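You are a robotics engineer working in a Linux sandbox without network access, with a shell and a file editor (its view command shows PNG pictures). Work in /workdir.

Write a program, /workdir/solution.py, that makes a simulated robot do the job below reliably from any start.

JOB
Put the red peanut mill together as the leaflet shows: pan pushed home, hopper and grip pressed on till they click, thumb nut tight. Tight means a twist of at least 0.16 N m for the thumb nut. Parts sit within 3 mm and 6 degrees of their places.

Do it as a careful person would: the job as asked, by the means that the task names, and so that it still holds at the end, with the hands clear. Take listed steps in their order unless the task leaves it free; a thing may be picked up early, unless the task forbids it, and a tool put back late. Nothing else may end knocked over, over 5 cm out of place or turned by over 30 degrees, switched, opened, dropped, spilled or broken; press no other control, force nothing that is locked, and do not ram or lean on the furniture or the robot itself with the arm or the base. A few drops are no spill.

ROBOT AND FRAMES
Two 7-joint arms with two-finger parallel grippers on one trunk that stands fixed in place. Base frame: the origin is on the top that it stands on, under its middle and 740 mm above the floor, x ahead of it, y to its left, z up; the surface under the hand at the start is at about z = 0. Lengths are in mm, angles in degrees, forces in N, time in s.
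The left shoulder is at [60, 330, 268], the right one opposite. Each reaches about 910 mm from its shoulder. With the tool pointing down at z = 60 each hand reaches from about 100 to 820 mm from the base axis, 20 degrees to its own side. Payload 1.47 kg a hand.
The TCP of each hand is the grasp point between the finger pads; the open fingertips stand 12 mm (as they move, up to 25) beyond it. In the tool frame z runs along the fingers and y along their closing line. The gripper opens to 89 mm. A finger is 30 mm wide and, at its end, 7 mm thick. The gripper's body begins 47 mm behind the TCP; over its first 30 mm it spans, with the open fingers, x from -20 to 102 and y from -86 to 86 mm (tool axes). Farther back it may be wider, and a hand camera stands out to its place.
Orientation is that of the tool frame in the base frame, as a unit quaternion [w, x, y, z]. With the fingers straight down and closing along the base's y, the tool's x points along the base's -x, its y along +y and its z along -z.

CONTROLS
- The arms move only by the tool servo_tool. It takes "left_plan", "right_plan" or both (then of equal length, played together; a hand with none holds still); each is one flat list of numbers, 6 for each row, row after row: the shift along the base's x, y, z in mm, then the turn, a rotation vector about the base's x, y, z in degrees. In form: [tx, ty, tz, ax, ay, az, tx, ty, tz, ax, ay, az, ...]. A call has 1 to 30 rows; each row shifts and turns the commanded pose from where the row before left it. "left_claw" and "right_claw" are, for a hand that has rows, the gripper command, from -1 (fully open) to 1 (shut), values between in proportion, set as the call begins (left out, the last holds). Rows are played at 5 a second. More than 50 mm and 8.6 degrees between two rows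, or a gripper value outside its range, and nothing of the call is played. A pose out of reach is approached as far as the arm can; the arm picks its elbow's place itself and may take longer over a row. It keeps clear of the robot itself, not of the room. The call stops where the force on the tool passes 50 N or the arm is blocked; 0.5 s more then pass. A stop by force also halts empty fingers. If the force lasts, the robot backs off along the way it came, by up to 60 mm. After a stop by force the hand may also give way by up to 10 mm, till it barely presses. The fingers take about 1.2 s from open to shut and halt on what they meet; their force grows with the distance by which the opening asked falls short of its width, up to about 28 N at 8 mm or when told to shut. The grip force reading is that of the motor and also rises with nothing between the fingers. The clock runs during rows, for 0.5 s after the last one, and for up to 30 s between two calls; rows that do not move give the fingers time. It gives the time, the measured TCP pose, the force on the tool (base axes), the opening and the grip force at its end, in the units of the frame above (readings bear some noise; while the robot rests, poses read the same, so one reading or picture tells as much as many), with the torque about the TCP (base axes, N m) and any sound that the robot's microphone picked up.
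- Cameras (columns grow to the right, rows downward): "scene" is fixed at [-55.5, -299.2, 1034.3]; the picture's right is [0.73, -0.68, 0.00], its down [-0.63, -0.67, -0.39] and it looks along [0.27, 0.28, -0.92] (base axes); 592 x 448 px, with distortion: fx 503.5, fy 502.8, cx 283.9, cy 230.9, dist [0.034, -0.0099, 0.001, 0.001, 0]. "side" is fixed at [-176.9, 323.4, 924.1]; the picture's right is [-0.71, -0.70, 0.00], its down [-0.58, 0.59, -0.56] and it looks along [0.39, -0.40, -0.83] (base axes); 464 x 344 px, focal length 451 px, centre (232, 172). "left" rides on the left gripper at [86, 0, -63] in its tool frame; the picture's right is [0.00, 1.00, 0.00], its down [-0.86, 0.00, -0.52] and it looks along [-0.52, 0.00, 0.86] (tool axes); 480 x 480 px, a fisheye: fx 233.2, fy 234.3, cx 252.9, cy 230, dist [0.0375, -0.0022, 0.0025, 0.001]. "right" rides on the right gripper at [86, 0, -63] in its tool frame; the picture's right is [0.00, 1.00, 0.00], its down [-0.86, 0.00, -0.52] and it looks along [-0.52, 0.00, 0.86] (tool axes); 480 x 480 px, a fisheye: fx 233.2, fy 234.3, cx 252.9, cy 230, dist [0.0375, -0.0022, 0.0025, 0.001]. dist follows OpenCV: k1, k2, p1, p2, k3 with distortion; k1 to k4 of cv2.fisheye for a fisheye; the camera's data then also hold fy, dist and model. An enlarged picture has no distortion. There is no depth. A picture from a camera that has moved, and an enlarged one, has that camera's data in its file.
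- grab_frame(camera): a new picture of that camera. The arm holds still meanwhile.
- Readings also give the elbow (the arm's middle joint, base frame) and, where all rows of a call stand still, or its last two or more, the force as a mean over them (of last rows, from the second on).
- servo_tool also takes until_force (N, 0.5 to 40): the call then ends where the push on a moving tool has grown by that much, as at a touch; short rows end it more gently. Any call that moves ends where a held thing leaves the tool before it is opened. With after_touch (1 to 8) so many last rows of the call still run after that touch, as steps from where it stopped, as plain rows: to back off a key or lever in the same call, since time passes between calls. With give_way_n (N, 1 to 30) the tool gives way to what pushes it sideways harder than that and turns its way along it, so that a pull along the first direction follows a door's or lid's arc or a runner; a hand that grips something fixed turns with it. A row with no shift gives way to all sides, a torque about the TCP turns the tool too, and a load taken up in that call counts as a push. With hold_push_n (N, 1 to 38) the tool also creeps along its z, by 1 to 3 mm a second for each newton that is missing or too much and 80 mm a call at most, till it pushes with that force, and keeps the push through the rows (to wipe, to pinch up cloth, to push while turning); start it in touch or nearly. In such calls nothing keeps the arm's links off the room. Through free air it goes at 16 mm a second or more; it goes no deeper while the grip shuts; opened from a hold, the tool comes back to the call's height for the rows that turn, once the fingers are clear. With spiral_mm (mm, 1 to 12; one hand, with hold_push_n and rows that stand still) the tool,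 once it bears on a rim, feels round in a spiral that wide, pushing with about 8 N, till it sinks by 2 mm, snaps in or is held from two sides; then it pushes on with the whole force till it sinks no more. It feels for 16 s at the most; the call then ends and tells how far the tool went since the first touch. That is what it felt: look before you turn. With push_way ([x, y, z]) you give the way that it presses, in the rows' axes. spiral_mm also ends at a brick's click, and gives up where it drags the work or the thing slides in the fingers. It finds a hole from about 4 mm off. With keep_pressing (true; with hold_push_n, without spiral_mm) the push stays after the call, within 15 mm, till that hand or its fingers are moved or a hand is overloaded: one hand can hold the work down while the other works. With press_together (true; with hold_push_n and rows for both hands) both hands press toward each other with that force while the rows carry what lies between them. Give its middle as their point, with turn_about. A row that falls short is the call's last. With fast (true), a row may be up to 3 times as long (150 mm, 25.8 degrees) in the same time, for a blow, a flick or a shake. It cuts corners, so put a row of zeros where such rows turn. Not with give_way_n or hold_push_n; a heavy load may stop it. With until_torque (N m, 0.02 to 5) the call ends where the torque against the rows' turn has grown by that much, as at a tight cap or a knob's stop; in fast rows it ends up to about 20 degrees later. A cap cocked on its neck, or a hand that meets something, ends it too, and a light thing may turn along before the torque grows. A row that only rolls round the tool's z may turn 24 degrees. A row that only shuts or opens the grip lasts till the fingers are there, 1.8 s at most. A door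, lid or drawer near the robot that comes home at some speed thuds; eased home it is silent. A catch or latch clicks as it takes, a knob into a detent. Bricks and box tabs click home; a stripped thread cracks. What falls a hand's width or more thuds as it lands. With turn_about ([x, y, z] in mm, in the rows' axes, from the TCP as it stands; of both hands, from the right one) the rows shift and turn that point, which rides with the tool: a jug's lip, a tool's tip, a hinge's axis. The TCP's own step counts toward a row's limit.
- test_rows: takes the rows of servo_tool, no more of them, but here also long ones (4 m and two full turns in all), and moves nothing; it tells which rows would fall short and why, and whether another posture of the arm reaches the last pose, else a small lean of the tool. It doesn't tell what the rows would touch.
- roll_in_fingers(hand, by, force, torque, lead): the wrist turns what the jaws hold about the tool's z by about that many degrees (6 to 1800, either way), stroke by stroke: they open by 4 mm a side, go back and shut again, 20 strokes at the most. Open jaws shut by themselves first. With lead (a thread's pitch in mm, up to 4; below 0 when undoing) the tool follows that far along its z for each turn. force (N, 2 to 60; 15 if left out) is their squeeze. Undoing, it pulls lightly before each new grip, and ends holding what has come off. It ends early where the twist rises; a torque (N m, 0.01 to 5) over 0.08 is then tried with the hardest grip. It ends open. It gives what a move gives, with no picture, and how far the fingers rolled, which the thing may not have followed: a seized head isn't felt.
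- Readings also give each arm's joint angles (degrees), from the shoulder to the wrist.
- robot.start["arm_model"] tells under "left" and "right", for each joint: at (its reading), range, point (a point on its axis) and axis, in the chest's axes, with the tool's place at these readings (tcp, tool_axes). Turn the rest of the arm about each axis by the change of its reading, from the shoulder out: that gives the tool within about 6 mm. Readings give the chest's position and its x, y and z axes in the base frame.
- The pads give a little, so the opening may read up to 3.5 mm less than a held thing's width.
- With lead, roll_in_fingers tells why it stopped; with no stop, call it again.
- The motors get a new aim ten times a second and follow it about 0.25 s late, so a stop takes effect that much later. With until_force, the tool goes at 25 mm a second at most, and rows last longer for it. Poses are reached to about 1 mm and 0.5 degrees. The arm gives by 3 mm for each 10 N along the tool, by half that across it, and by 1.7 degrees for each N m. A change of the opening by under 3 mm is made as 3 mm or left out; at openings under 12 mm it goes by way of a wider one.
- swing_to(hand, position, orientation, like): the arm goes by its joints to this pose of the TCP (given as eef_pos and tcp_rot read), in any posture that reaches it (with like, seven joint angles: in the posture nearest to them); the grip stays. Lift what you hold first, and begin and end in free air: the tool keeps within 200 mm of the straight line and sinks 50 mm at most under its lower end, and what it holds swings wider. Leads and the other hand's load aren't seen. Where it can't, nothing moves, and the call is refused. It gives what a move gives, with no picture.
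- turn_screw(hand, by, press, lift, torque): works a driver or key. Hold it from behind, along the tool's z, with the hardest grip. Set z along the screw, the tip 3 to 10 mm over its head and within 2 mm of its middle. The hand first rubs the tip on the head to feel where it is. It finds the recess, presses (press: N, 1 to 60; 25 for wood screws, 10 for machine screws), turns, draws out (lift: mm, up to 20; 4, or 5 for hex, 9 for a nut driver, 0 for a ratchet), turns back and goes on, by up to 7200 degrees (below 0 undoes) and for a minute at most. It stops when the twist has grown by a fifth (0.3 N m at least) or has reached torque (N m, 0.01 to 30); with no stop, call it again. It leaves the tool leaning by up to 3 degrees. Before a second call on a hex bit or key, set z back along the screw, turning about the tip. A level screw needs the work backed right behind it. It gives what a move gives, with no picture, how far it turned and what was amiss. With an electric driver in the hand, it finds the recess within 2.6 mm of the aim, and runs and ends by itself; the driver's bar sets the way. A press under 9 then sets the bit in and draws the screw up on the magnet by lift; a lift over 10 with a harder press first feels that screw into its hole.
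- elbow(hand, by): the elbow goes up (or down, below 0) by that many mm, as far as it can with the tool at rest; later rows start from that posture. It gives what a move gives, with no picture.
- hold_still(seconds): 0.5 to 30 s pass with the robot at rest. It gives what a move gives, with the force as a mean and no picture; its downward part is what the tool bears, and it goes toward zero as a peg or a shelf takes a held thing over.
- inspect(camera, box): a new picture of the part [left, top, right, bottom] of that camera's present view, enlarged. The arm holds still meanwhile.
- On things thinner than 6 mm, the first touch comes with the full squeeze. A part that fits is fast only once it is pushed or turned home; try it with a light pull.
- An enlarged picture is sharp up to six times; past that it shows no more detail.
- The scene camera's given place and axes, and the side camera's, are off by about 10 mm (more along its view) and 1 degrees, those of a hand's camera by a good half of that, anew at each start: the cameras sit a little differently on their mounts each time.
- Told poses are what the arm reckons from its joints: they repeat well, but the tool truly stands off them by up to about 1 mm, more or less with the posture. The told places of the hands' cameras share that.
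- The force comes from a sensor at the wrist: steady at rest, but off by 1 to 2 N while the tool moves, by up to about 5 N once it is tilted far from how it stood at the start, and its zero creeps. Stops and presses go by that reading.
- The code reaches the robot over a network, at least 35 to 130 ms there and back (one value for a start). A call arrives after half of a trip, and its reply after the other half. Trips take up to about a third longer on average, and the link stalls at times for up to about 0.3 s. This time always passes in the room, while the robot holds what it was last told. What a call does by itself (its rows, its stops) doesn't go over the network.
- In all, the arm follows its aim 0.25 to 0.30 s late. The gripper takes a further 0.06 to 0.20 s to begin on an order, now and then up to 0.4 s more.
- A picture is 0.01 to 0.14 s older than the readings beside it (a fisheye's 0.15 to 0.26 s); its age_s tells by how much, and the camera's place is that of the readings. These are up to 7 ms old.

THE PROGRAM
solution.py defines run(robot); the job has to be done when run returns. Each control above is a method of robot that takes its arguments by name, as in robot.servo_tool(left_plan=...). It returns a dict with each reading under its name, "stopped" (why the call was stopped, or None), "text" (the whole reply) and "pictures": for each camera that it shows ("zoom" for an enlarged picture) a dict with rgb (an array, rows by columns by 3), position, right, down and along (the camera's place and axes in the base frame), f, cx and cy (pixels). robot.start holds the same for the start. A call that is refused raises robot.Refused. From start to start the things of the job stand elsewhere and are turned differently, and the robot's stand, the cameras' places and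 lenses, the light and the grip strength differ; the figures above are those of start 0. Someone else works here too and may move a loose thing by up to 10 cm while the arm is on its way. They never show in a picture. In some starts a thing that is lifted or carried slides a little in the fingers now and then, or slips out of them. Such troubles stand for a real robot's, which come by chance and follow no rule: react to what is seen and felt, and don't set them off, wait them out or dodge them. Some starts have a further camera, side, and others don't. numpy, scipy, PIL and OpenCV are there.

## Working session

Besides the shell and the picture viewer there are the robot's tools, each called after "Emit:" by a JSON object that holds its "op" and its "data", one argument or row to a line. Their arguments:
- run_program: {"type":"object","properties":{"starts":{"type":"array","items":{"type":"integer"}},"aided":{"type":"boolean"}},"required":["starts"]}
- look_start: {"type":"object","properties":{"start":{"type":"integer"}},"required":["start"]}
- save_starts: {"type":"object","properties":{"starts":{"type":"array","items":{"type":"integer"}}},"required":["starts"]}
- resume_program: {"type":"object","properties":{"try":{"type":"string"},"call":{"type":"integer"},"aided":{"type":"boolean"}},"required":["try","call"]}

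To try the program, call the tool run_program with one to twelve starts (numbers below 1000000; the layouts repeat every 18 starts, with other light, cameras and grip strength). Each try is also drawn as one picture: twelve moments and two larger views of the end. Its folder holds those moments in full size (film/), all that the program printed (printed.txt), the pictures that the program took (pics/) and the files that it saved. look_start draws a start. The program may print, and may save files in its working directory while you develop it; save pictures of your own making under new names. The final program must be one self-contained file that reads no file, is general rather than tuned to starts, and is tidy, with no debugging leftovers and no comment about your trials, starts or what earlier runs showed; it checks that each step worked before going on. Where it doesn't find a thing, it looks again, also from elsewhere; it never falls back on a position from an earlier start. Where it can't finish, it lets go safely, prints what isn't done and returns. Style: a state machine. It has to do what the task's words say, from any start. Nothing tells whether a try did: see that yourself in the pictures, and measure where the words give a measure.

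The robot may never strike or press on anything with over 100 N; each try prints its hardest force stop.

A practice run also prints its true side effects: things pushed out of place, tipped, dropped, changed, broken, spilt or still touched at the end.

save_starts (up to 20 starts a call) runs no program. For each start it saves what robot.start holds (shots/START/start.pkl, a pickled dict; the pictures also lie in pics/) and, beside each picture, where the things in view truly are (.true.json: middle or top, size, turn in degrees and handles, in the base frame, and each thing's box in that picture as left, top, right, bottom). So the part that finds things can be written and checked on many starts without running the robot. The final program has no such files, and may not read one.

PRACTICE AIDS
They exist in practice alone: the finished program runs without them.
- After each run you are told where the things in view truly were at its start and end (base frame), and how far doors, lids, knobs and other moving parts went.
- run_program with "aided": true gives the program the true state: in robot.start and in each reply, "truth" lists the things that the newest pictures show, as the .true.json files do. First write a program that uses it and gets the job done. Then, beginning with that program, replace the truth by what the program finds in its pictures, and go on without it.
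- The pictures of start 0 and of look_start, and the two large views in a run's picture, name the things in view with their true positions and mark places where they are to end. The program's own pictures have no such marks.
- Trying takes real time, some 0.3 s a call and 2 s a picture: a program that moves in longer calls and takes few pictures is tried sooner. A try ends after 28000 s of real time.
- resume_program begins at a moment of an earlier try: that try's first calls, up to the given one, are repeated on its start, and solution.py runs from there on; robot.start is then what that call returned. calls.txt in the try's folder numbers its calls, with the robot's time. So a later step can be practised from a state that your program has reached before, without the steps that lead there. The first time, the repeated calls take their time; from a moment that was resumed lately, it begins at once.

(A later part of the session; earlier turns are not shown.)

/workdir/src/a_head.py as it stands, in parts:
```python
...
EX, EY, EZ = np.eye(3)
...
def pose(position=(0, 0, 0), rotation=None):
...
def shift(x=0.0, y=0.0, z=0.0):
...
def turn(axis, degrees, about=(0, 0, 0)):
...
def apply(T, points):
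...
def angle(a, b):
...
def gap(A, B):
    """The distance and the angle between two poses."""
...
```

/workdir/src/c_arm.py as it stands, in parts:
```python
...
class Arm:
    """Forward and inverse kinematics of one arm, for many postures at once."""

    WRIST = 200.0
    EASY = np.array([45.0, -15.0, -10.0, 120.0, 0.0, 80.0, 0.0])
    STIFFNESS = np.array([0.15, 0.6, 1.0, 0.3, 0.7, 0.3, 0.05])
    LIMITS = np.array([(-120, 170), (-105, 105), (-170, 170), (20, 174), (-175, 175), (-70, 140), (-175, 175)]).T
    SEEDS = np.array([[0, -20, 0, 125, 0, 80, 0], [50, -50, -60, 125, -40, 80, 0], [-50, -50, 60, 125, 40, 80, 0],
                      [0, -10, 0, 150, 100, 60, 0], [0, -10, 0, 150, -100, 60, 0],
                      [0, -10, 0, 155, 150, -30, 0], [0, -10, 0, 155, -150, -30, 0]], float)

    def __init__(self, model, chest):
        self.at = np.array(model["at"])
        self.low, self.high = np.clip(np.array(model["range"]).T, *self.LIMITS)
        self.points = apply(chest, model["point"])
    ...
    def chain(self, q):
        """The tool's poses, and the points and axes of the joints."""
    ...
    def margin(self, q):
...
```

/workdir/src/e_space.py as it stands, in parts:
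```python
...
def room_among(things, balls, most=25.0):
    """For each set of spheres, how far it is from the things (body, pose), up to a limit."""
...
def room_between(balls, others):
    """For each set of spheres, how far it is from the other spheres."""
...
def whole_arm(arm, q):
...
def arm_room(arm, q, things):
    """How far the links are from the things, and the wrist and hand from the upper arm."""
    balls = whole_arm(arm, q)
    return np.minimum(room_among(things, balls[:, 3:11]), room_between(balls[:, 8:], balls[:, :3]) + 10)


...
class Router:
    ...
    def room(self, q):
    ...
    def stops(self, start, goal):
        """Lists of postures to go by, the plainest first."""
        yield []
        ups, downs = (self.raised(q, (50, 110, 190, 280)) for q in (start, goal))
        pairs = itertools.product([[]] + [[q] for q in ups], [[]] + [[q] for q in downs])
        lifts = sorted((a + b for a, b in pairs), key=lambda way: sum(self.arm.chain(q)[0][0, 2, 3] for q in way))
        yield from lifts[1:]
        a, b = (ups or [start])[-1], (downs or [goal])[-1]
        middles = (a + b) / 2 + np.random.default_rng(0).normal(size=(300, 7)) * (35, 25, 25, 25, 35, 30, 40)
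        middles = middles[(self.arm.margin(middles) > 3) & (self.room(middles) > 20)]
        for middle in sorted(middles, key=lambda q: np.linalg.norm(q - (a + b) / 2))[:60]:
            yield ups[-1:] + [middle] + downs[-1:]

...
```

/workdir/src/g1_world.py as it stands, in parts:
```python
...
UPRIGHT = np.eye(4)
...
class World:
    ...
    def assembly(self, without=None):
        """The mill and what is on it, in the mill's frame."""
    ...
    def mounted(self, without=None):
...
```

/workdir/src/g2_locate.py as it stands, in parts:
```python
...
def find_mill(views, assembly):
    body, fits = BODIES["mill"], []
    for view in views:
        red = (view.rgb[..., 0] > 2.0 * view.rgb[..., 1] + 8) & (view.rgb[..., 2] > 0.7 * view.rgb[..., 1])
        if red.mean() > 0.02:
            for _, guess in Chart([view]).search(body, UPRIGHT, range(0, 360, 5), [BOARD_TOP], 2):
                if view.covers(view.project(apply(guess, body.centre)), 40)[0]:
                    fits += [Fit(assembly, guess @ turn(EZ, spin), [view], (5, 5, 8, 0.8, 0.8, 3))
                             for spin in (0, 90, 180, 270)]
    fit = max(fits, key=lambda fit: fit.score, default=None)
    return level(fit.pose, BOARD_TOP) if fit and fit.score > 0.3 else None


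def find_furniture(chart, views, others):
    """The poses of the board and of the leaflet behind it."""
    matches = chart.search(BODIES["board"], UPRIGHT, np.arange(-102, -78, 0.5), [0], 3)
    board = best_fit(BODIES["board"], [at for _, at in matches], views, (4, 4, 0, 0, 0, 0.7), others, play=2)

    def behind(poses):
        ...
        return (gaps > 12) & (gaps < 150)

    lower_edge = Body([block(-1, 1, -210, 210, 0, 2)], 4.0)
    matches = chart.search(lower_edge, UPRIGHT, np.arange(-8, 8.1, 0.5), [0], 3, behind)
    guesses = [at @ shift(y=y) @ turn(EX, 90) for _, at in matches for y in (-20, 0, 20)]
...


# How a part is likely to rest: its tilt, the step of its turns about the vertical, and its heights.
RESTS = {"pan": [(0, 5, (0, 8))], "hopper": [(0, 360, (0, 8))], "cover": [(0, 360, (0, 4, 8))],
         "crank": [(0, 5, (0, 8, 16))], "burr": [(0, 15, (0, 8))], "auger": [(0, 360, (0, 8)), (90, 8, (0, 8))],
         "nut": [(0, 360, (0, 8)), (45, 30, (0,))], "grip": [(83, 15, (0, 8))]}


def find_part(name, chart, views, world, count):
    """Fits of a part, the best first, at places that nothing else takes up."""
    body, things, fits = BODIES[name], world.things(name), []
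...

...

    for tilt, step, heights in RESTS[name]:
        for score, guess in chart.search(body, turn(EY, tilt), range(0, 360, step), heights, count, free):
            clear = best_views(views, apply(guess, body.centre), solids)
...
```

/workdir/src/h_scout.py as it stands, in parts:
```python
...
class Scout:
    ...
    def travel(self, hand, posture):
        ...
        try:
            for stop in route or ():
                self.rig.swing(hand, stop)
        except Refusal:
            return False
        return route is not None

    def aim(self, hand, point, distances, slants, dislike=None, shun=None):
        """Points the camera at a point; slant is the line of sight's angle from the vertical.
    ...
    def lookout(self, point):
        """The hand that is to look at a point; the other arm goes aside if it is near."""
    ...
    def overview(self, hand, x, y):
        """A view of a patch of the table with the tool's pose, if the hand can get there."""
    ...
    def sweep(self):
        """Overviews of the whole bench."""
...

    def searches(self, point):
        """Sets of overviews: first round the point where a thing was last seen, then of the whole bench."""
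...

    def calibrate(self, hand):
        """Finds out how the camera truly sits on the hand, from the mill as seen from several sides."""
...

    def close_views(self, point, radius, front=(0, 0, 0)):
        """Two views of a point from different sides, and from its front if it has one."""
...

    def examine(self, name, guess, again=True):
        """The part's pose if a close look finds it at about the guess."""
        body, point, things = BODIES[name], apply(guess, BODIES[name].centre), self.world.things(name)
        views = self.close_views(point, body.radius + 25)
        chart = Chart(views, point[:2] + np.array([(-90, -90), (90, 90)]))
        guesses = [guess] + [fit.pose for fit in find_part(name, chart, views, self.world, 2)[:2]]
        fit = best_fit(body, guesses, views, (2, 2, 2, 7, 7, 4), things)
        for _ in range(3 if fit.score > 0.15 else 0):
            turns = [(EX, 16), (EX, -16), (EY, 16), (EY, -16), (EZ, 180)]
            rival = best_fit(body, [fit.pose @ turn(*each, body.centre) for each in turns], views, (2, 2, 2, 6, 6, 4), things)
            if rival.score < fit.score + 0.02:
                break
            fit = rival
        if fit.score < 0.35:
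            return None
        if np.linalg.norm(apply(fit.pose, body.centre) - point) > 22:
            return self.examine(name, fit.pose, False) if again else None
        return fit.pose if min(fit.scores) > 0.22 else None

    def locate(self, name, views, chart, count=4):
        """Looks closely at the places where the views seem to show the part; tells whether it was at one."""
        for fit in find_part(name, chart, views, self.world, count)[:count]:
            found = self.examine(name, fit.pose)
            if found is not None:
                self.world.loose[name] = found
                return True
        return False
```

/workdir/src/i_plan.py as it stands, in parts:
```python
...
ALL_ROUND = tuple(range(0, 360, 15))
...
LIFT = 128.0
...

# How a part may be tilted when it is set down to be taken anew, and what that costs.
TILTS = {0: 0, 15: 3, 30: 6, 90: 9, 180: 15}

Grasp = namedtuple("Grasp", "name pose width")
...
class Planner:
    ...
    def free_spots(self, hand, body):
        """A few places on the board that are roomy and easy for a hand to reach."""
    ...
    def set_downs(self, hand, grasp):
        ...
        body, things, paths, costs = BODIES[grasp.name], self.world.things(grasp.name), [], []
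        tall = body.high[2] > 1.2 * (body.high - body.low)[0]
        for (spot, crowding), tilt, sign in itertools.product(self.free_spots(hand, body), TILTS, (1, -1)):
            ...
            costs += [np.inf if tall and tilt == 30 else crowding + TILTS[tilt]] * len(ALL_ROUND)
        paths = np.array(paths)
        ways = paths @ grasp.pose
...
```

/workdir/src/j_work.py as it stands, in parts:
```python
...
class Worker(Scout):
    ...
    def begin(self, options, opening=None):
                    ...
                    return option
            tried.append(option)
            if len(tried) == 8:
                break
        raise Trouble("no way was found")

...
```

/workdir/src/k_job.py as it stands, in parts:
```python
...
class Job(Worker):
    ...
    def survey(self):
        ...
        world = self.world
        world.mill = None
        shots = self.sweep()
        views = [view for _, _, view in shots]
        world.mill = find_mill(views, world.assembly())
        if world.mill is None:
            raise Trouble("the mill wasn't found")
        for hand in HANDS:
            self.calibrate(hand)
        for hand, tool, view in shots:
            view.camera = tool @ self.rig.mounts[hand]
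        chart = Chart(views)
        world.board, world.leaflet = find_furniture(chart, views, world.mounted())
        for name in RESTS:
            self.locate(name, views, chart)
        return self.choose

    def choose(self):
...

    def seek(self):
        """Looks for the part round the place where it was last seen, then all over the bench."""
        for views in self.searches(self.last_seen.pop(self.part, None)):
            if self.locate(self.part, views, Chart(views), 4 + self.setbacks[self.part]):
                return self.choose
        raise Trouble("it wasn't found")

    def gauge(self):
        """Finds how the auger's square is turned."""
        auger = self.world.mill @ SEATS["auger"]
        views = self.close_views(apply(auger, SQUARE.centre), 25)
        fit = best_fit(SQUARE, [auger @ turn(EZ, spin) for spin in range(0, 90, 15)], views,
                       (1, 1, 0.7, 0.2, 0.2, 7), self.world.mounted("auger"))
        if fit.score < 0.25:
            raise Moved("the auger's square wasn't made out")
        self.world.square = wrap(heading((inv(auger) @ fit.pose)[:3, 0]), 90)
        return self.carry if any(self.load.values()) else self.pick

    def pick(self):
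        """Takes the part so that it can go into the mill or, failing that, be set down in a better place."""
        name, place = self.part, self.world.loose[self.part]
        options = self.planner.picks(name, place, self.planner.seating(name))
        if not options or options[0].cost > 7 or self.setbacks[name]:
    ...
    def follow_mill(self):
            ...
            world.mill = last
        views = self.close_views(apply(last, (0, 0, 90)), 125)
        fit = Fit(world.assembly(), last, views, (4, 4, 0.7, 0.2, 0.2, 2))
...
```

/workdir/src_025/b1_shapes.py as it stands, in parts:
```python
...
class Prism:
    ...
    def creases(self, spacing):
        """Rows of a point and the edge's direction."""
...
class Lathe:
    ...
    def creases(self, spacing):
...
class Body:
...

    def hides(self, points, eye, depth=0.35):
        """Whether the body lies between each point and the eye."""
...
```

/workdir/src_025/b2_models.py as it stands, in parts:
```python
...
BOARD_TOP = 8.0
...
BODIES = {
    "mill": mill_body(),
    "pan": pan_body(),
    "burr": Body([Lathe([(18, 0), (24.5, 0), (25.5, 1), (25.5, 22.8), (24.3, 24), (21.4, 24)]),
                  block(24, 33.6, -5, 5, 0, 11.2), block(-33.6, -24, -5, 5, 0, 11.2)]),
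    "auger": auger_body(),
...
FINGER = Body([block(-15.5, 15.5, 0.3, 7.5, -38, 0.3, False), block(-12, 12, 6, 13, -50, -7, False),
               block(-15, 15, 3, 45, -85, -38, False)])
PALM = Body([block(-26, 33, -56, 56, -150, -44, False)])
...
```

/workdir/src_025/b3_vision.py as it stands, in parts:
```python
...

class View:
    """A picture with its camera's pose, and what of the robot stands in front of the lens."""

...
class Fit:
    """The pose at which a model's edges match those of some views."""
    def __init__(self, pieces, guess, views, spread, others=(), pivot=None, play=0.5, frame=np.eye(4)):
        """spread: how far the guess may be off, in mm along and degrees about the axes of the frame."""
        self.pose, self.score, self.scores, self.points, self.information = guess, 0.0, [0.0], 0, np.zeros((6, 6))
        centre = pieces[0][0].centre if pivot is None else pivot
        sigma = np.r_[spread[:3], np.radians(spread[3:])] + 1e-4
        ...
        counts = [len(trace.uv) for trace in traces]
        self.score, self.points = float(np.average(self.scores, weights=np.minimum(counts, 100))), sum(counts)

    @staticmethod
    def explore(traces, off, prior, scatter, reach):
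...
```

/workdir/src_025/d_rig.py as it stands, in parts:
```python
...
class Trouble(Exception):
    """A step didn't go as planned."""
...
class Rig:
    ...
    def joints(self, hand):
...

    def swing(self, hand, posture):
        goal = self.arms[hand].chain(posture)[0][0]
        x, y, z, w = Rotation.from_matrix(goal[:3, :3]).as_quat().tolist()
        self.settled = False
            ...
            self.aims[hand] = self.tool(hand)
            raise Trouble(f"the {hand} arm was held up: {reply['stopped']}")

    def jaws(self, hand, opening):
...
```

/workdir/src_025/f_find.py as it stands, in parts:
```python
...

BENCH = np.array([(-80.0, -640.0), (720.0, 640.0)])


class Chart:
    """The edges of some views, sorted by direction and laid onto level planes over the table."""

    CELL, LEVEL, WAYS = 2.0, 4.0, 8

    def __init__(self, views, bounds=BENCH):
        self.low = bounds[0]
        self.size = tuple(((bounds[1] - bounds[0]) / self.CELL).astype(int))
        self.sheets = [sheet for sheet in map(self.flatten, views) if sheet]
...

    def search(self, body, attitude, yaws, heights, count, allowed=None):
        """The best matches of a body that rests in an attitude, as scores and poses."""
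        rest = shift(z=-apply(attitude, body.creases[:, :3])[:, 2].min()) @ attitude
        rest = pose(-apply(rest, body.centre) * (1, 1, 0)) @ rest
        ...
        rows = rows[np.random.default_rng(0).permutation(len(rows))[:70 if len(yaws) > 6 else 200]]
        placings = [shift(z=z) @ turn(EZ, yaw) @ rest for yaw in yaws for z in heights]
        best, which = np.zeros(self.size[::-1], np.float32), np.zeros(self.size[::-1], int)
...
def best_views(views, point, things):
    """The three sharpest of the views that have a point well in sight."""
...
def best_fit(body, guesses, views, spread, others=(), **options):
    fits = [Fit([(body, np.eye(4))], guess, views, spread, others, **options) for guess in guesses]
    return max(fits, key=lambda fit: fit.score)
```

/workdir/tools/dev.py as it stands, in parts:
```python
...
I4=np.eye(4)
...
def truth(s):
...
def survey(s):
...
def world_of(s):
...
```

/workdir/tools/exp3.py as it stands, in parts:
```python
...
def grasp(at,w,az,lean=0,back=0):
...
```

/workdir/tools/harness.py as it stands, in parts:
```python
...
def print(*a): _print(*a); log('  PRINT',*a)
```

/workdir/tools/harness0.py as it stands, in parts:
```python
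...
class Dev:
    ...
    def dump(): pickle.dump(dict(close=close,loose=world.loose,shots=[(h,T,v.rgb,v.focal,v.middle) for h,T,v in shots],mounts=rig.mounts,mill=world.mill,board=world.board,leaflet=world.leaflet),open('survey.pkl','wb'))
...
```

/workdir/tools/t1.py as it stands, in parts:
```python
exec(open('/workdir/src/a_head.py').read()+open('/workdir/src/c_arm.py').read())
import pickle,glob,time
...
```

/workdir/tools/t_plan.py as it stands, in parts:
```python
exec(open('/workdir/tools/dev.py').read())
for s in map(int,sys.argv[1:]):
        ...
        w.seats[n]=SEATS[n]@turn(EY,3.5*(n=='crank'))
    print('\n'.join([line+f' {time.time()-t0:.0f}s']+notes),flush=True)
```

View /workdir/view/a.png

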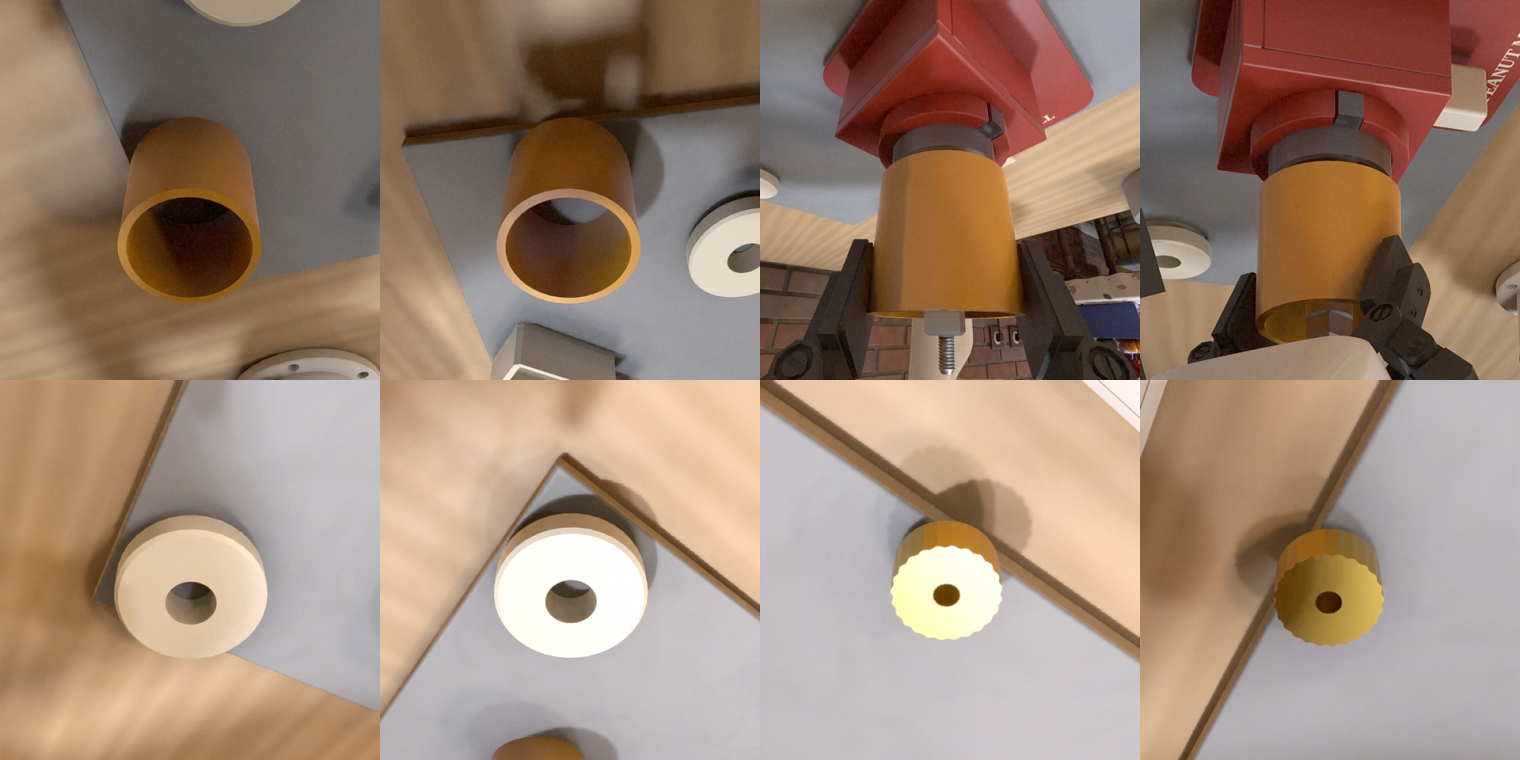

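```bash
cd /workdir; cp -r src src_028; python3 - <<'EOF'
def sub(p,a,b):
    s=open(p).read(); assert s.count(a)==1,(p,a,s.count(a)); open(p,'w').write(s.replace(a,b))
# --- attitudes
sub('src/g2_locate.py','''# How a part is likely to rest: its tilt, the step of its turns about the vertical, and its heights.
RESTS = {"pan": [(0, 5, (0, 8))], "hopper": [(0, 360, (0, 8))], "cover": [(0, 360, (0, 4, 8))],
         "crank": [(0, 5, (0, 8, 16))], "burr": [(0, 15, (0, 8))], "auger": [(0, 360, (0, 8)), (90, 8, (0, 8))],
         "nut": [(0, 360, (0, 8)), (45, 30, (0,))], "grip": [(83, 15, (0, 8))]}


def find_part(name, chart, views, world, count):
''','''# How a part may come to rest: the axis and the angle of its tilt, and the step of its turns about the vertical.
# The parts that are easiest to tell come first.
RESTS = {"pan": [(EY, 0, 5), (EY, 180, 5), (EY, 90, 5), (EY, -90, 5)],
         "hopper": [(EY, 0, 360), (EY, 90, 8)],
         "cover": [(EY, 0, 360), (EY, 180, 360), (EY, 90, 10)],
         "crank": [(EY, 0, 5), (EY, 190, 5), (EX, 90, 5), (EX, -90, 5)],
         "burr": [(EY, 0, 15), (EY, 180, 15), (EX, 90, 10)],
         "auger": [(EY, 0, 360), (EY, 90, 8)],
         "grip": [(EY, 83, 15), (EY, 0, 360)],
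         "nut": [(EY, 0, 360), (EY, 45, 30), (EY, 90, 15), (EY, 180, 360)]}
ON_BENCH = (0, 8, 16)
ON_MILL = range(16, 170, 8)

# The middle of each part's plainest outline: turned over about it, the part looks much the same.
CORES = {"pan": (0, 37.5, 18), "burr": (0, 0, 12), "auger": (0, 0, 41), "hopper": (0, 0, 28), "cover": (0, 0, 12.5),
         "crank": (37.5, 0, 5), "nut": (0, 0, 9.5), "grip": (0, 0, 19)}


def lookalikes(name, place):
    """The poses that a part's pose may have been mistaken for."""
    turns = [(EX, 180)] * (name != "hopper") + [(EY, 180), (EZ, 180)] * (name in ("pan", "crank"))
    turns += [(EZ, spin) for spin in range(30, 180, 30) if name == "burr"]
    return [place @ turn(axis, degrees, CORES[name]) for axis, degrees in turns]


def find_part(name, chart, views, world, count, heights):
''')
sub('src/g2_locate.py','''    for tilt, step, heights in RESTS[name]:
        for score, guess in chart.search(body, turn(EY, tilt), range(0, 360, step), heights, count, free):''','''    for axis, tilt, step in RESTS[name]:
        for score, guess in chart.search(body, turn(axis, tilt), range(0, 360, step), heights, count, free):''')
EOF
cat > /tmp/t5.py <<'EOF'
exec(open('/workdir/tools/dev.py').read())
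for s in map(int,sys.argv[1:]):
    d=survey(s); w,arms=world_of(s); tr=truth(s); true=dict(w.loose); w.loose={}
    views=d['views']; chart=Chart(views); line=f'{s:2d}'; t0=time.time()
    for n in RESTS:
        fits=find_part(n,chart,views,w,4,ON_BENCH)
        ok=[np.linalg.norm(apply(f.pose,BODIES[n].centre)-tr[n]['centre'])<25 for f in fits]
        r=ok.index(True) if any(ok) else -1
        wrong=[f.score for f,o in zip(fits,ok) if not o]
        line+=f" {n[:3]} {'' if r==0 else '#'+str(r)+' '}{fits[r].score:.2f}/{max(wrong,default=0):.2f}"+(f" T{angle(fits[r].pose[:3,2],EZ):.0f}v{tr[n]['tilt']}" if abs(angle(fits[r].pose[:3,2],EZ)-tr[n]['tilt'])>25 else '')
        w.loose[n]=true[n]
    print(line,f'{time.time()-t0:.0f}s',flush=True)
EOF
(python3 /tmp/t5.py 0 1 2 3 4 5 6 7 8 > /tmp/o1 2>&1 &  python3 /tmp/t5.py 9 10 11 12 13 14 15 16 17 > /tmp/o2 2>&1; wait); cat /tmp/o1 /tmp/o2
```

```text
 0 pan 0.51/0.47 T171v9 hop 0.65/0.29 cov 0.60/0.49 cra 0.56/0.45 T176v0 bur 0.56/0.57 aug #1 0.36/0.22 gri #-1 0.20/0.49 nut 0.60/0.41 45s
 1 pan 0.41/0.36 T175v0 hop 0.51/0.23 cov 0.56/0.35 cra #3 0.44/0.48 bur 0.46/0.45 aug 0.36/0.23 gri 0.40/0.23 nut #1 0.57/0.65 43s
 2 pan 0.56/0.49 T179v0 hop 0.61/0.33 cov 0.62/0.38 cra #2 0.51/0.67 bur 0.51/0.26 aug 0.42/0.27 gri 0.36/0.26 nut #2 0.48/0.58 41s
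 3 pan 0.53/0.45 T179v0 hop 0.58/0.39 cov 0.58/0.37 cra 0.47/0.46 bur 0.50/0.49 aug #1 0.37/0.37 gri 0.39/0.29 nut 0.58/0.56 40s
 4 pan 0.53/0.43 hop 0.60/0.37 cov 0.60/0.54 cra 0.56/0.50 T175v0 bur 0.48/0.20 aug 0.33/0.33 gri 0.46/0.47 nut 0.59/0.45 38s
 5 pan 0.45/0.39 hop 0.61/0.26 cov 0.57/0.36 cra 0.47/0.48 T160v8 bur 0.49/0.44 aug #1 0.33/0.28 gri 0.46/0.41 nut 0.62/0.47 39s
 6 pan 0.63/0.51 T176v0 hop 0.63/0.53 cov 0.61/0.37 cra #1 0.42/0.52 T173v13 bur 0.45/0.38 aug 0.46/0.36 gri #1 0.47/0.48 nut 0.67/0.53 38s
 7 pan 0.53/0.49 hop 0.65/0.31 cov 0.61/0.38 cra 0.53/0.48 T154v28 bur 0.47/0.36 aug 0.42/0.34 gri 0.41/0.29 T77v104 nut 0.63/0.53 40s
 8 pan 0.56/0.50 hop 0.67/0.24 cov 0.63/0.41 cra #8 0.38/0.72 bur 0.48/0.37 aug 0.41/0.26 gri 0.30/0.27 nut 0.58/0.43 41s
 9 pan 0.42/0.39 T168v6 hop 0.59/0.28 cov 0.59/0.34 cra #7 0.41/0.75 bur 0.42/0.40 aug 0.38/0.26 gri 0.51/0.33 nut 0.66/0.45 44s
10 pan 0.52/0.43 hop 0.65/0.32 cov 0.62/0.38 cra 0.48/0.30 bur #1 0.46/0.59 aug 0.30/0.39 gri 0.44/0.36 nut 0.64/0.44 42s
11 pan 0.48/0.48 T174v0 hop 0.54/0.22 cov 0.55/0.35 cra 0.47/0.52 bur 0.45/0.48 aug 0.37/0.24 gri #1 0.38/0.46 nut 0.57/0.44 43s
12 pan 0.41/0.40 hop 0.64/0.34 cov 0.58/0.34 cra 0.52/0.44 bur 0.42/0.35 aug 0.44/0.39 gri #2 0.27/0.46 nut 0.65/0.47 38s
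13 pan 0.55/0.45 hop 0.60/0.32 cov 0.65/0.32 cra 0.58/0.49 T176v0 bur 0.45/0.34 aug 0.63/0.35 gri #1 0.41/0.46 nut 0.60/0.41 39s
14 pan 0.57/0.53 hop 0.56/0.49 cov 0.62/0.50 cra 0.61/0.49 T176v0 bur 0.43/0.39 aug #1 0.43/0.51 gri 0.43/0.38 nut 0.60/0.63 42s
15 pan 0.62/0.45 T175v0 hop 0.58/0.28 cov 0.61/0.37 cra 0.54/0.49 T175v5 bur 0.47/0.43 aug 0.41/0.26 gri 0.32/0.24 nut 0.50/0.54 40s
16 pan 0.46/0.36 T175v0 hop 0.51/0.35 cov 0.52/0.46 cra #5 0.33/0.49 T173v26 bur 0.39/0.26 aug 0.37/0.32 gri #1 0.32/0.45 nut 0.56/0.45 42s
17 pan 0.54/0.50 hop 0.63/0.52 cov 0.61/0.44 cra #1 0.53/0.78 bur 0.42/0.30 aug #2 0.31/0.27 gri #1 0.48/0.48 nut 0.67/0.52 38s
```

```bash
cd /workdir; python3 - <<'EOF'
def sub(p,a,b):
    s=open(p).read(); assert s.count(a)==1,(p,a,s.count(a)); open(p,'w').write(s.replace(a,b))
sub('src/b3_vision.py','''        self.pose, self.score, self.scores, self.points, self.information = guess, 0.0, [0.0], 0, np.zeros((6, 6))
''','''        self.pose, self.scores, self.information = guess, [0.0], np.zeros((6, 6))
        self.score = self.points = self.evidence = 0
''')
sub('src/b3_vision.py','''        self.score, self.points = float(np.average(self.scores, weights=np.minimum(counts, 100))), sum(counts)
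''','''        self.score, self.points = float(np.average(self.scores, weights=np.minimum(counts, 100))), sum(counts)
        self.evidence = (np.array(self.scores) - CHANCE) @ counts / len(views)
''')
sub('src/b3_vision.py','''class View:
''','''# How well a model's edges match a picture where the thing isn't; more than that is evidence.
CHANCE = 0.25


class View:
''')
EOF
cat > /tmp/t6.py <<'EOF'
# upright-vs-lookalike discrimination on stored examine views
exec(open('/workdir/tools/dev.py').read())
def load(f):
    d=pickle.load(open(f,'rb'))
    views=[View({'rgb':cv2.imdecode(png,1),'f':fo[0],'fy':fo[1],'cx':m[0],'cy':m[1]},C,list(zip([FINGER,FINGER,PALM]*2,sc))) for png,C,fo,m,sc in d['views']]
    return d,views,[(BODIES[n],a) for n,a in d['others'] if n in BODIES]
for n in sys.argv[1:]:
  for f in sorted(glob.glob(f'/workdir/runs/02[68]_*/*_{n}_examine.pkl')):
    d,views,others=load(f); b=BODIES[n]
    fits=[Fit([(b,I4)],g,views,(2,2,2,6,6,4),others) for g in [d['pose']]+lookalikes(n,d['pose'])]
    if fits[0].score<0.35: continue
    rs=max(fits[1:],key=lambda f:f.score); re=max([x for x in fits[1:] if gap(x.pose,fits[0].pose)[1]>20] or fits[1:],key=lambda f:f.evidence)
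    print(f[14:-12],f"{fits[0].score:.2f}/{fits[0].evidence:.0f} rival {rs.score:.2f} ev {re.score:.2f}/{re.evidence:.0f} ratio {re.evidence/fits[0].evidence:.2f}")
EOF
(python3 /tmp/t6.py pan crank grip > /tmp/o1 2>&1 &  python3 /tmp/t6.py burr auger cover nut > /tmp/o2 2>&1; wait); cat /tmp/o1 /tmp/o2 | awk '{print $1,$2,$4,$6,$8}' | paste - - 
```

```text
026_start26/0069_pan 0.58/168 0.52 0.42/92 0.54	026_start27/0067_pan 0.62/195 0.55 0.46/109 0.56
026_start33/0067_pan 0.53/145 0.49 0.41/81 0.56	026_start34/0072_pan 0.62/187 0.56 0.56/97 0.52
028_start19/0064_pan 0.59/178 0.52 0.52/97 0.55	028_start26/0069_pan 0.58/169 0.52 0.42/89 0.53
028_start26/0132_pan 0.54/149 0.46 0.39/72 0.49	028_start30/0064_pan 0.66/207 0.57 0.47/110 0.53
028_start34/0072_pan 0.62/186 0.56 0.56/96 0.52	026_start26/0088_crank 0.64/144 0.65 0.65/126 0.88
026_start27/0085_crank 0.58/118 0.58 0.58/103 0.88	026_start33/0085_crank 0.53/100 0.54 0.54/88 0.87
028_start19/0083_crank 0.59/126 0.61 0.61/113 0.90	028_start26/0088_crank 0.65/146 0.65 0.65/126 0.86
028_start26/0429_crank 0.55/107 0.63 0.63/122 1.14	028_start26/0470_crank 0.55/108 0.63 0.63/123 1.14
028_start30/0082_crank 0.68/154 0.72 0.72/143 0.92	028_start30/0491_crank 0.76/185 0.77 0.77/163 0.88
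026_start26/0112_grip 0.71/99 0.35 0.35/20 0.20	026_start27/0110_grip 0.67/75 0.33 0.33/16 0.22
026_start33/0109_grip 0.59/72 0.26 0.26/2 0.03	026_start34/0136_grip 0.53/48 0.24 0.24/-3 -0.06
028_start19/0107_grip 0.64/86 0.32 0.32/15 0.17	028_start26/0112_grip 0.72/100 0.35 0.35/19 0.19
028_start30/0110_grip 0.62/77 0.26 0.26/2 0.02	028_start34/0132_grip 0.51/47 0.23 0.23/-5 -0.10
026_start26/0094_burr 0.62/171 0.55 0.55/143 0.84	026_start26/0198_burr 0.62/173 0.56 0.55/144 0.83
026_start26/0222_burr 0.61/170 0.55 0.54/141 0.83	026_start27/0091_burr 0.66/194 0.61 0.61/168 0.87
026_start33/0091_burr 0.66/193 0.61 0.61/166 0.86	026_start34/0118_burr 0.66/191 0.60 0.60/161 0.84
028_start19/0089_burr 0.61/165 0.55 0.55/137 0.83	028_start26/0094_burr 0.62/171 0.55 0.55/144 0.84
028_start30/0088_burr 0.76/237 0.69 0.69/204 0.86	028_start30/0224_burr 0.78/244 0.70 0.70/209 0.86
028_start30/0248_burr 0.78/244 0.71 0.71/211 0.87	028_start34/0114_burr 0.58/152 0.53 0.53/127 0.84
026_start26/0100_auger 0.52/29 0.13 0.13/-26 -0.90	026_start27/0097_auger 0.46/40 0.19 0.19/-11 -0.26
026_start33/0097_auger 0.58/35 0.14 0.14/-27 -0.77	026_start34/0124_auger 0.49/49 0.16 0.16/-14 -0.29
026_start34/0245_auger 0.51/53 0.17 0.17/-12 -0.23	026_start34/0257_auger 0.50/59 0.17 0.17/-14 -0.25
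026_start34/0270_auger 0.51/53 0.16 0.16/-14 -0.25	026_start34/0282_auger 0.50/58 0.15 0.15/-17 -0.30
026_start34/0295_auger 0.50/53 0.17 0.17/-12 -0.23	026_start34/0307_auger 0.50/58 0.16 0.16/-16 -0.27
026_start34/0320_auger 0.50/53 0.17 0.17/-13 -0.24	028_start19/0095_auger 0.54/53 0.16 0.16/-19 -0.37
028_start26/0100_auger 0.52/29 0.09 0.09/-31 -1.06	028_start30/0094_auger 0.60/62 0.16 0.16/-16 -0.26
028_start34/0120_auger 0.51/60 0.16 0.16/-15 -0.25	028_start34/0266_auger 0.50/58 0.16 0.16/-16 -0.28
028_start34/0298_auger 0.50/58 0.16 0.16/-15 -0.26	028_start34/0323_auger 0.50/52 0.17 0.17/-11 -0.22
028_start34/0346_auger 0.49/54 0.15 0.15/-17 -0.32	028_start34/0368_auger 0.51/53 0.16 0.16/-14 -0.27
028_start34/0390_auger 0.49/57 0.15 0.15/-17 -0.30	028_start34/0412_auger 0.50/51 0.16 0.16/-14 -0.27
028_start34/0434_auger 0.51/60 0.16 0.16/-15 -0.25	028_start34/0456_auger 0.50/51 0.17 0.17/-13 -0.25
026_start26/0081_cover 0.70/150 0.27 0.27/12 0.08	026_start27/0079_cover 0.68/145 0.32 0.32/33 0.22
026_start33/0079_cover 0.69/149 0.34 0.34/43 0.29	026_start34/0084_cover 0.77/176 0.30 0.30/27 0.16
028_start19/0076_cover 0.74/165 0.28 0.28/16 0.10	028_start26/0081_cover 0.70/152 0.26 0.26/7 0.04
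028_start30/0076_cover 0.74/166 0.28 0.28/14 0.08	028_start34/0084_cover 0.77/177 0.30 0.30/26 0.15
026_start26/0106_nut 0.70/80 0.43 0.43/43 0.54	026_start26/0497_nut 0.69/81 0.43 0.43/44 0.55
026_start26/0511_nut 0.70/82 0.44 0.44/45 0.55	026_start26/0525_nut 0.68/78 0.43 0.43/44 0.56
026_start26/0539_nut 0.69/80 0.43 0.43/44 0.55	026_start26/0553_nut 0.69/80 0.43 0.43/43 0.54
026_start26/0567_nut 0.68/78 0.42 0.42/43 0.54	026_start26/0581_nut 0.70/81 0.44 0.44/46 0.57
026_start27/0104_nut 0.75/85 0.42 0.42/46 0.54	026_start27/0471_nut 0.77/88 0.44 0.44/51 0.58
026_start33/0103_nut 0.62/62 0.37 0.37/32 0.51	026_start33/0438_nut 0.68/72 0.39 0.39/38 0.53
026_start34/0130_nut 0.79/93 0.46 0.46/55 0.60	028_start19/0101_nut 0.73/83 0.43 0.43/48 0.57
028_start26/0106_nut 0.71/83 0.44 0.44/46 0.56	028_start26/0569_nut 0.81/96 0.47 0.47/59 0.61
028_start30/0101_nut 0.78/90 0.45 0.45/53 0.59	028_start34/0126_nut 0.78/91 0.45 0.45/53 0.58
```

```bash
cd /workdir; sed -i 's/return max(fits, key=lambda fit: fit.score)$/return max(fits, key=lambda fit: fit.evidence)/' src/f_find.py; cat > /tmp/t5.py <<'EOF'
exec(open('/workdir/tools/dev.py').read())
ALL=[]
_F=Fit
for s in map(int,sys.argv[1:]):
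    d=survey(s); w,arms=world_of(s); tr=truth(s); true=dict(w.loose); w.loose={}
    views=d['views']; chart=Chart(views); rec=[]
    osearch=chart.search
    for n in RESTS:
        cs=[]; fits=[]
        def search(body,att,*a):
            r=osearch(body,att,*a); cs.extend((x[0],round(angle(att[:3,2],EZ))) for x in r); return r
        chart.search=search
        class Fit(_F):
            def __init__(self,*a,**k): super().__init__(*a,**k); fits.append(self)
        find_part(n,chart,views,w,4,ON_BENCH)
        for f,(c,t) in zip(fits,cs): rec.append((s,n,t,c,f.score,f.evidence,f.points,f.scores,np.linalg.norm(apply(f.pose,BODIES[n].centre)-tr[n]['centre']),angle(f.pose[:3,2],EZ),tr[n]['tilt'],apply(f.pose,BODIES[n].centre)))
        w.loose[n]=true[n]
    pickle.dump(rec,open(f'/tmp/rec{s}.pkl','wb'))
EOF
(python3 /tmp/t5.py 0 1 2 3 4 5 6 7 8 > /tmp/o1 2>&1 &  python3 /tmp/t5.py 9 10 11 12 13 14 15 16 17 > /tmp/o2 2>&1; wait); cat /tmp/o1 /tmp/o2; cat > /tmp/t7.py <<'EOF'
import pickle,numpy as np
R=[r for s in range(18) for r in pickle.load(open(f'/tmp/rec{s}.pkl','rb'))]
keys={'score+chart':lambda r:r[4]+r[3],'evidence':lambda r:r[5],'ev*chart':lambda r:r[5]*r[3],'chart':lambda r:r[3],'min*pts*chart':lambda r:(min(r[7])-.15)*r[6]/len(r[7])*r[3],'sqrt':lambda r:(r[4]-.2)*np.sqrt(r[6]/len(r[7]))*r[3]}
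for k,f in keys.items():
    out=[]
    for n in ('pan','hopper','cover','crank','burr','auger','grip','nut'):
        rk=[]
        for s in range(18):
            rs=sorted([r for r in R if r[0]==s and r[1]==n],key=f,reverse=True)
            places=[]
            for r in rs:
                if all(np.linalg.norm(r[11]-p[11])>25 for p in places): places.append(r)
            ok=[r[8]<25 for r in places]; rk.append(ok.index(True) if any(ok) else 99)
        out.append(n[:3]+' '+','.join(str(x) for x in rk if x))
    print(k,' | '.join(out))
EOF
python3 /tmp/t7.py
```

```text
score+chart pan  | hop  | cov  | cra 2,1,1,4,2,5,1 | bur 1 | aug 1,1,1,1,2 | gri 99,1,1,2,1,1,1 | nut 1,2
evidence pan  | hop  | cov  | cra 3,1,1,1,4,2,2,5,1 | bur 1 | aug 1,3,1 | gri 99,2,1,1 | nut 1,1,1
ev*chart pan  | hop  | cov  | cra 2,1,1,3,2,5,1 | bur 1 | aug 1,2,1 | gri 99,1,1,1 | nut 1,2,1
chart pan  | hop  | cov  | cra 3 | bur  | aug 2,1,1,4,2,2,3,4 | gri 99,1,1,1,1,1,2,2,4,2 | nut 3,1,1,3
min*pts*chart pan 1 | hop  | cov  | cra 3,1,3,1,4,2,3,1,5,1 | bur 1,1 | aug 2,1,1,2,1 | gri 99,1,1,1 | nut 1,2,1,1,1,1
sqrt pan  | hop  | cov  | cra 2,1,2,4,2,5,1 | bur 1 | aug 1,1,1 | gri 99,1,1,1 | nut 1,1
```

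```bash
cd /workdir; python3 - <<'EOF'
def sub(p,a,b):
    s=open(p).read(); assert s.count(a)==1,(p,a,s.count(a)); open(p,'w').write(s.replace(a,b))
def between(p,a,b,new):
    s=open(p).read(); i=s.index(a); j=s.index(b,i) if b else len(s); open(p,'w').write(s[:i]+new+s[j:])
between('src/g2_locate.py','# How a part may come to rest','# The middle of each part','''# How a part is likely to lie, and how else it may come to rest: the axis and the angle of its tilt,
# and the step of its turns about the vertical. The parts that are easiest to tell come first.
RESTS = {"pan": [(EY, 0, 5)], "hopper": [(EY, 0, 360)], "cover": [(EY, 0, 360)], "crank": [(EY, 0, 5)],
         "burr": [(EY, 0, 15)], "auger": [(EY, 0, 360), (EY, 90, 8)], "nut": [(EY, 0, 360), (EY, 45, 30)],
         "grip": [(EY, 83, 15)]}
TUMBLES = {"pan": [(EY, 180, 5), (EY, 90, 5), (EY, -90, 5)], "hopper": [(EY, 90, 8)],
           "cover": [(EY, 180, 360), (EY, 90, 10)], "crank": [(EY, 190, 5), (EX, 90, 5), (EX, -90, 5)],
           "burr": [(EY, 180, 15), (EX, 90, 10)], "auger": [], "nut": [(EY, 180, 360), (EY, 90, 15)],
           "grip": [(EY, 0, 360)]}

''')
sub('src/g2_locate.py','def find_part(name, chart, views, world, count, heights):','def find_part(name, chart, world, count, tumbled):')
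sub('src/g2_locate.py','''    for axis, tilt, step in RESTS[name]:
        for score, guess in chart.search(body, turn(axis, tilt), range(0, 360, step), heights, count, free):
            clear = best_views(views, apply(guess, body.centre), solids)
            fit = Fit([(body, UPRIGHT)], guess, clear, (2.5, 2.5, 3, 9, 9, 4), things)
            fits.append((fit.score + score, fit))
    return [fit for _, fit in sorted(fits, key=lambda pair: -pair[0]) if fit.score > 0.15]''','''    for axis, tilt, step in RESTS[name] + TUMBLES[name] * tumbled:
        for score, guess in chart.search(body, turn(axis, tilt), range(0, 360, step), count, free):
            clear = best_views(chart.views, apply(guess, body.centre), solids)
            fit = Fit([(body, UPRIGHT)], guess, clear, (2.5, 2.5, 3, 9, 9, 4), things)
            fits.append((score * (fit.score - 0.2) * np.sqrt(fit.points / len(fit.scores)), fit))
    return [fit for _, fit in sorted(fits, key=lambda pair: -pair[0]) if fit.score > 0.15]''')
sub('src/g2_locate.py','Chart([view]).search(body, UPRIGHT, range(0, 360, 5), [BOARD_TOP], 2)','Chart([view], [BOARD_TOP]).search(body, UPRIGHT, range(0, 360, 5), 2)')
sub('src/g2_locate.py','''def find_furniture(chart, views, others):
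    """The poses of the board and of the leaflet behind it."""
''','''def find_furniture(views, others):
    """The poses of the board and of the leaflet behind it."""
    chart = Chart(views, [0])
''')
sub('src/g2_locate.py','np.arange(-102, -78, 0.5), [0], 3)','np.arange(-102, -78, 0.5), 3)')
sub('src/g2_locate.py','np.arange(-8, 8.1, 0.5), [0], 3, behind)','np.arange(-8, 8.1, 0.5), 3, behind)')
sub('src/f_find.py','''BENCH = np.array([(-80.0, -640.0), (720.0, 640.0)])
''','''BENCH = np.array([(-80.0, -640.0), (720.0, 640.0)])


def around(point, reach):
    return point[:2] + np.array([(-reach, -reach), (reach, reach)])
''')
sub('src/f_find.py','''    def __init__(self, views, bounds=BENCH):
        self.low = bounds[0]
''','''    def __init__(self, views, heights=(0, 8, 16), bounds=BENCH):
        """Things are sought within the bounds, with their lowest points at the heights."""
        self.views, self.heights, self.low = views, heights, bounds[0]
''')
sub('src/f_find.py','def search(self, body, attitude, yaws, heights, count, allowed=None):','def search(self, body, attitude, yaws, count, allowed=None):')
sub('src/f_find.py','for yaw in yaws for z in heights]','for yaw in yaws for z in self.heights]')
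sub('src/f_find.py','rest = shift(z=-apply(attitude, body.creases[:, :3])[:, 2].min()) @ attitude','rest = shift(z=-body.lowest(attitude)) @ attitude')
sub('src/b1_shapes.py','''    def hides(self, points, eye, depth=0.35):''','''    def lowest(self, at):
        return apply(at, self.creases[:, :3])[:, 2].min()

    def hides(self, points, eye, depth=0.35):''')
between('src/h_scout.py','    def examine(self',None,'''    def examine(self, name, guess, again=True):
        """The part's pose if a close look finds it at about the guess."""
        body, point, things = BODIES[name], apply(guess, BODIES[name].centre), self.world.things(name)
        views = self.close_views(point, body.radius + 25)
        chart = Chart(views, np.unique(np.maximum(0, 8 * (body.lowest(guess) // 8 + np.arange(-1, 3)))), around(point, 90))
        guesses = [guess] + [fit.pose for fit in find_part(name, chart, self.world, 1, True)]
        fit = best_fit(body, guesses, views, (2, 2, 2, 7, 7, 4), things)
        for _ in range(3 if fit.score > 0.15 else 0):
            tilted = [fit.pose @ turn(axis, 16, body.centre) for axis in (EX, -EX, EY, -EY)]
            rival = best_fit(body, tilted + lookalikes(name, fit.pose), views, (2, 2, 2, 6, 6, 4), things)
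            if rival.evidence < fit.evidence + 4:
                break
            fit = rival
        if fit.score < 0.35:
            return None
        if np.linalg.norm(apply(fit.pose, body.centre) - point) > 22:
            return self.examine(name, fit.pose, False) if again else None
        return fit.pose if min(fit.scores) > 0.22 else None

    def locate(self, name, chart, count=4, tumbled=True):
        """Looks closely at the places where the chart seems to show the part; tells whether it was at one."""
        visited = []
        for fit in find_part(name, chart, self.world, count, tumbled):
            point = apply(fit.pose, BODIES[name].centre)
            if len(visited) < count and all(np.linalg.norm(point - each) > 20 for each in visited):
                visited.append(point)
                if (found := self.examine(name, fit.pose)) is not None:
                    self.world.loose[name] = found
                    return True
        return False
''')
between('src/h_scout.py','    def searches(self','    def calibrate','''    def views_round(self, point):
        """Overviews of the surroundings of a point."""
        hand = self.lookout(point)
        return [view for aside in (-60, 60) for _, _, view in self.overview(hand, point[0], point[1] + aside)]

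''')
sub('src/h_scout.py','''        try:
            for stop in route or ():
                self.rig.swing(hand, stop)
        except Refusal:
            return False
        return route is not None
''','''        try:
            return route is not None and all(self.rig.swing(hand, stop) for stop in route)
        except Refusal:
            return False
''')
sub('src/d_rig.py','''    def swing(self, hand, posture):
''','''    def swing(self, hand, posture):
        """Swings to a posture; tells whether the arm took about that one."""
''')
sub('src/d_rig.py','''            raise Trouble(f"the {hand} arm was held up: {reply['stopped']}")
''','''            raise Trouble(f"the {hand} arm's swing was cut short: {reply['stopped']}")
        return np.abs(self.joints(hand) - posture).max() < 45
''')
sub('src/c_arm.py','(-105, 105), (-170, 170)','(-65, 105), (-170, 170)')
sub('src/e_space.py','''    """How far the links are from the things, and the wrist and hand from the upper arm."""
    balls = whole_arm(arm, q)
    return np.minimum(room_among(things, balls[:, 3:11]), room_between(balls[:, 8:], balls[:, :3]) + 10)
''','''    """How far the links are from the things, and the wrist and hand from the upper arm and the other shoulder."""
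    balls = whole_arm(arm, q)
    return np.min([room_among(things, balls[:, 3:11]), room_between(balls[:, 8:], balls[:, :3]) + 10,
                   room_between(balls[:, 8:], balls[:, :1] * (1, -1, 1, 1))], 0)
''')
sub('src/e_space.py','''        middles = middles[(self.arm.margin(middles) > 3) & (self.room(middles) > 20)]
''','''        low = self.arm.chain(middles)[0][:, 2, 3] < 600
        middles = middles[low & (self.arm.margin(middles) > 3) & (self.room(middles) > 20)]
''')
# planner
sub('src/i_plan.py','''# How a part may be tilted when it is set down to be taken anew, and what that costs.
TILTS = {0: 0, 15: 3, 30: 6, 90: 9, 180: 15}
''','''# The greatest tilt at which a part that is let go on the board still rights itself.
RIGHTING = {"pan": 60, "burr": 60, "auger": 15, "hopper": 30, "cover": 60, "crank": 75, "nut": 45, "grip": 15}
''')
between('src/i_plan.py','        tall = body.high[2]','        paths = np.array(paths)','''        tilts = {tilt: tilt / 6 for tilt in range(0, RIGHTING[grasp.name] + 1, 15)} | {90: 17, 180: 25}
        for (spot, crowding), tilt, sign in itertools.product(self.free_spots(hand, body), tilts, (1, -1)):
            lean = turn(grasp.pose[:3, 1] * (1, 1, 0), sign * tilt) @ pose(-body.centre)
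            paths += [[pose(spot + (height - body.lowest(lean)) * EZ) @ turn(EZ, yaw) @ lean for height in (LIFT, 20, 0)]
                      for yaw in ALL_ROUND]
            costs += [crowding + tilts[tilt]] * len(ALL_ROUND)
''')
sub('src/j_work.py','''            tried.append(option)
            if len(tried) == 8:
                break
''','''            tried.append(option)
''')
# job
sub('src/k_job.py','''        chart = Chart(views)
        world.board, world.leaflet = find_furniture(chart, views, world.mounted())
        for name in RESTS:
            self.locate(name, views, chart)
        return self.choose
''','''        world.board, world.leaflet = find_furniture(views, world.mounted())
        chart = Chart(views)
        for name in RESTS:
            self.locate(name, chart, tumbled=False)
        return self.choose
''')
between('src/k_job.py','    def seek(self):','    def gauge(self):','''    def seek(self):
        """Looks for the part round the place where it was last seen, and on the mill."""
        last, mill = self.last_seen.pop(self.part, None), apply(self.world.mill, (0, -10, 80))
        if last is None:
            return self.take_stock
        if self.locate(self.part, Chart(self.views_round(last))):
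            return self.choose
        if self.locate(self.part, Chart(self.close_views(mill, 125), range(16, 170, 8), around(mill, 110)), 2):
            return self.choose
        return self.take_stock

    def take_stock(self):
        """Looks all over the bench for the parts that aren't in the mill; any of them may have been moved."""
        chart, loose = Chart([view for _, _, view in self.sweep()]), self.world.loose
        for name, place in list(loose.items()):
            if (found := self.examine(name, loose.pop(name))) is not None:
                loose[name] = found
        if not self.locate(self.part, chart, 6 + self.setbacks[self.part]):
            raise Trouble("it wasn't found")
        return self.choose

''')
sub('src/k_job.py','for name, place in list(loose.items()):','for name in list(loose):')
between('src/k_job.py','''        world.mill = None
        try:''','''        views = self.close_views(apply(last''','''        world.mill = None
        try:
            found = find_mill(self.views_round(last[:3, 3]), world.assembly())
            if found is None:
                found = find_mill([view for _, _, view in self.sweep()], world.assembly())
        finally:
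            world.mill = last
        if found is not None:
            world.mill = last = found
''')
EOF
grep -n "lowest\|searches" src/*.py tools/*.py
```

```text
src/b1_shapes.py:142:    def lowest(self, at):
src/f_find.py:18:        """Things are sought within the bounds, with their lowest points at the heights."""
src/f_find.py:76:        rest = shift(z=-body.lowest(attitude)) @ attitude
src/h_scout.py:128:        chart = Chart(views, np.unique(np.maximum(0, 8 * (body.lowest(guess) // 8 + np.arange(-1, 3)))), around(point, 90))
src/i_plan.py:245:            paths += [[pose(spot + (height - body.lowest(lean)) * EZ) @ turn(EZ, yaw) @ lean for height in (LIFT, 20, 0)]
```

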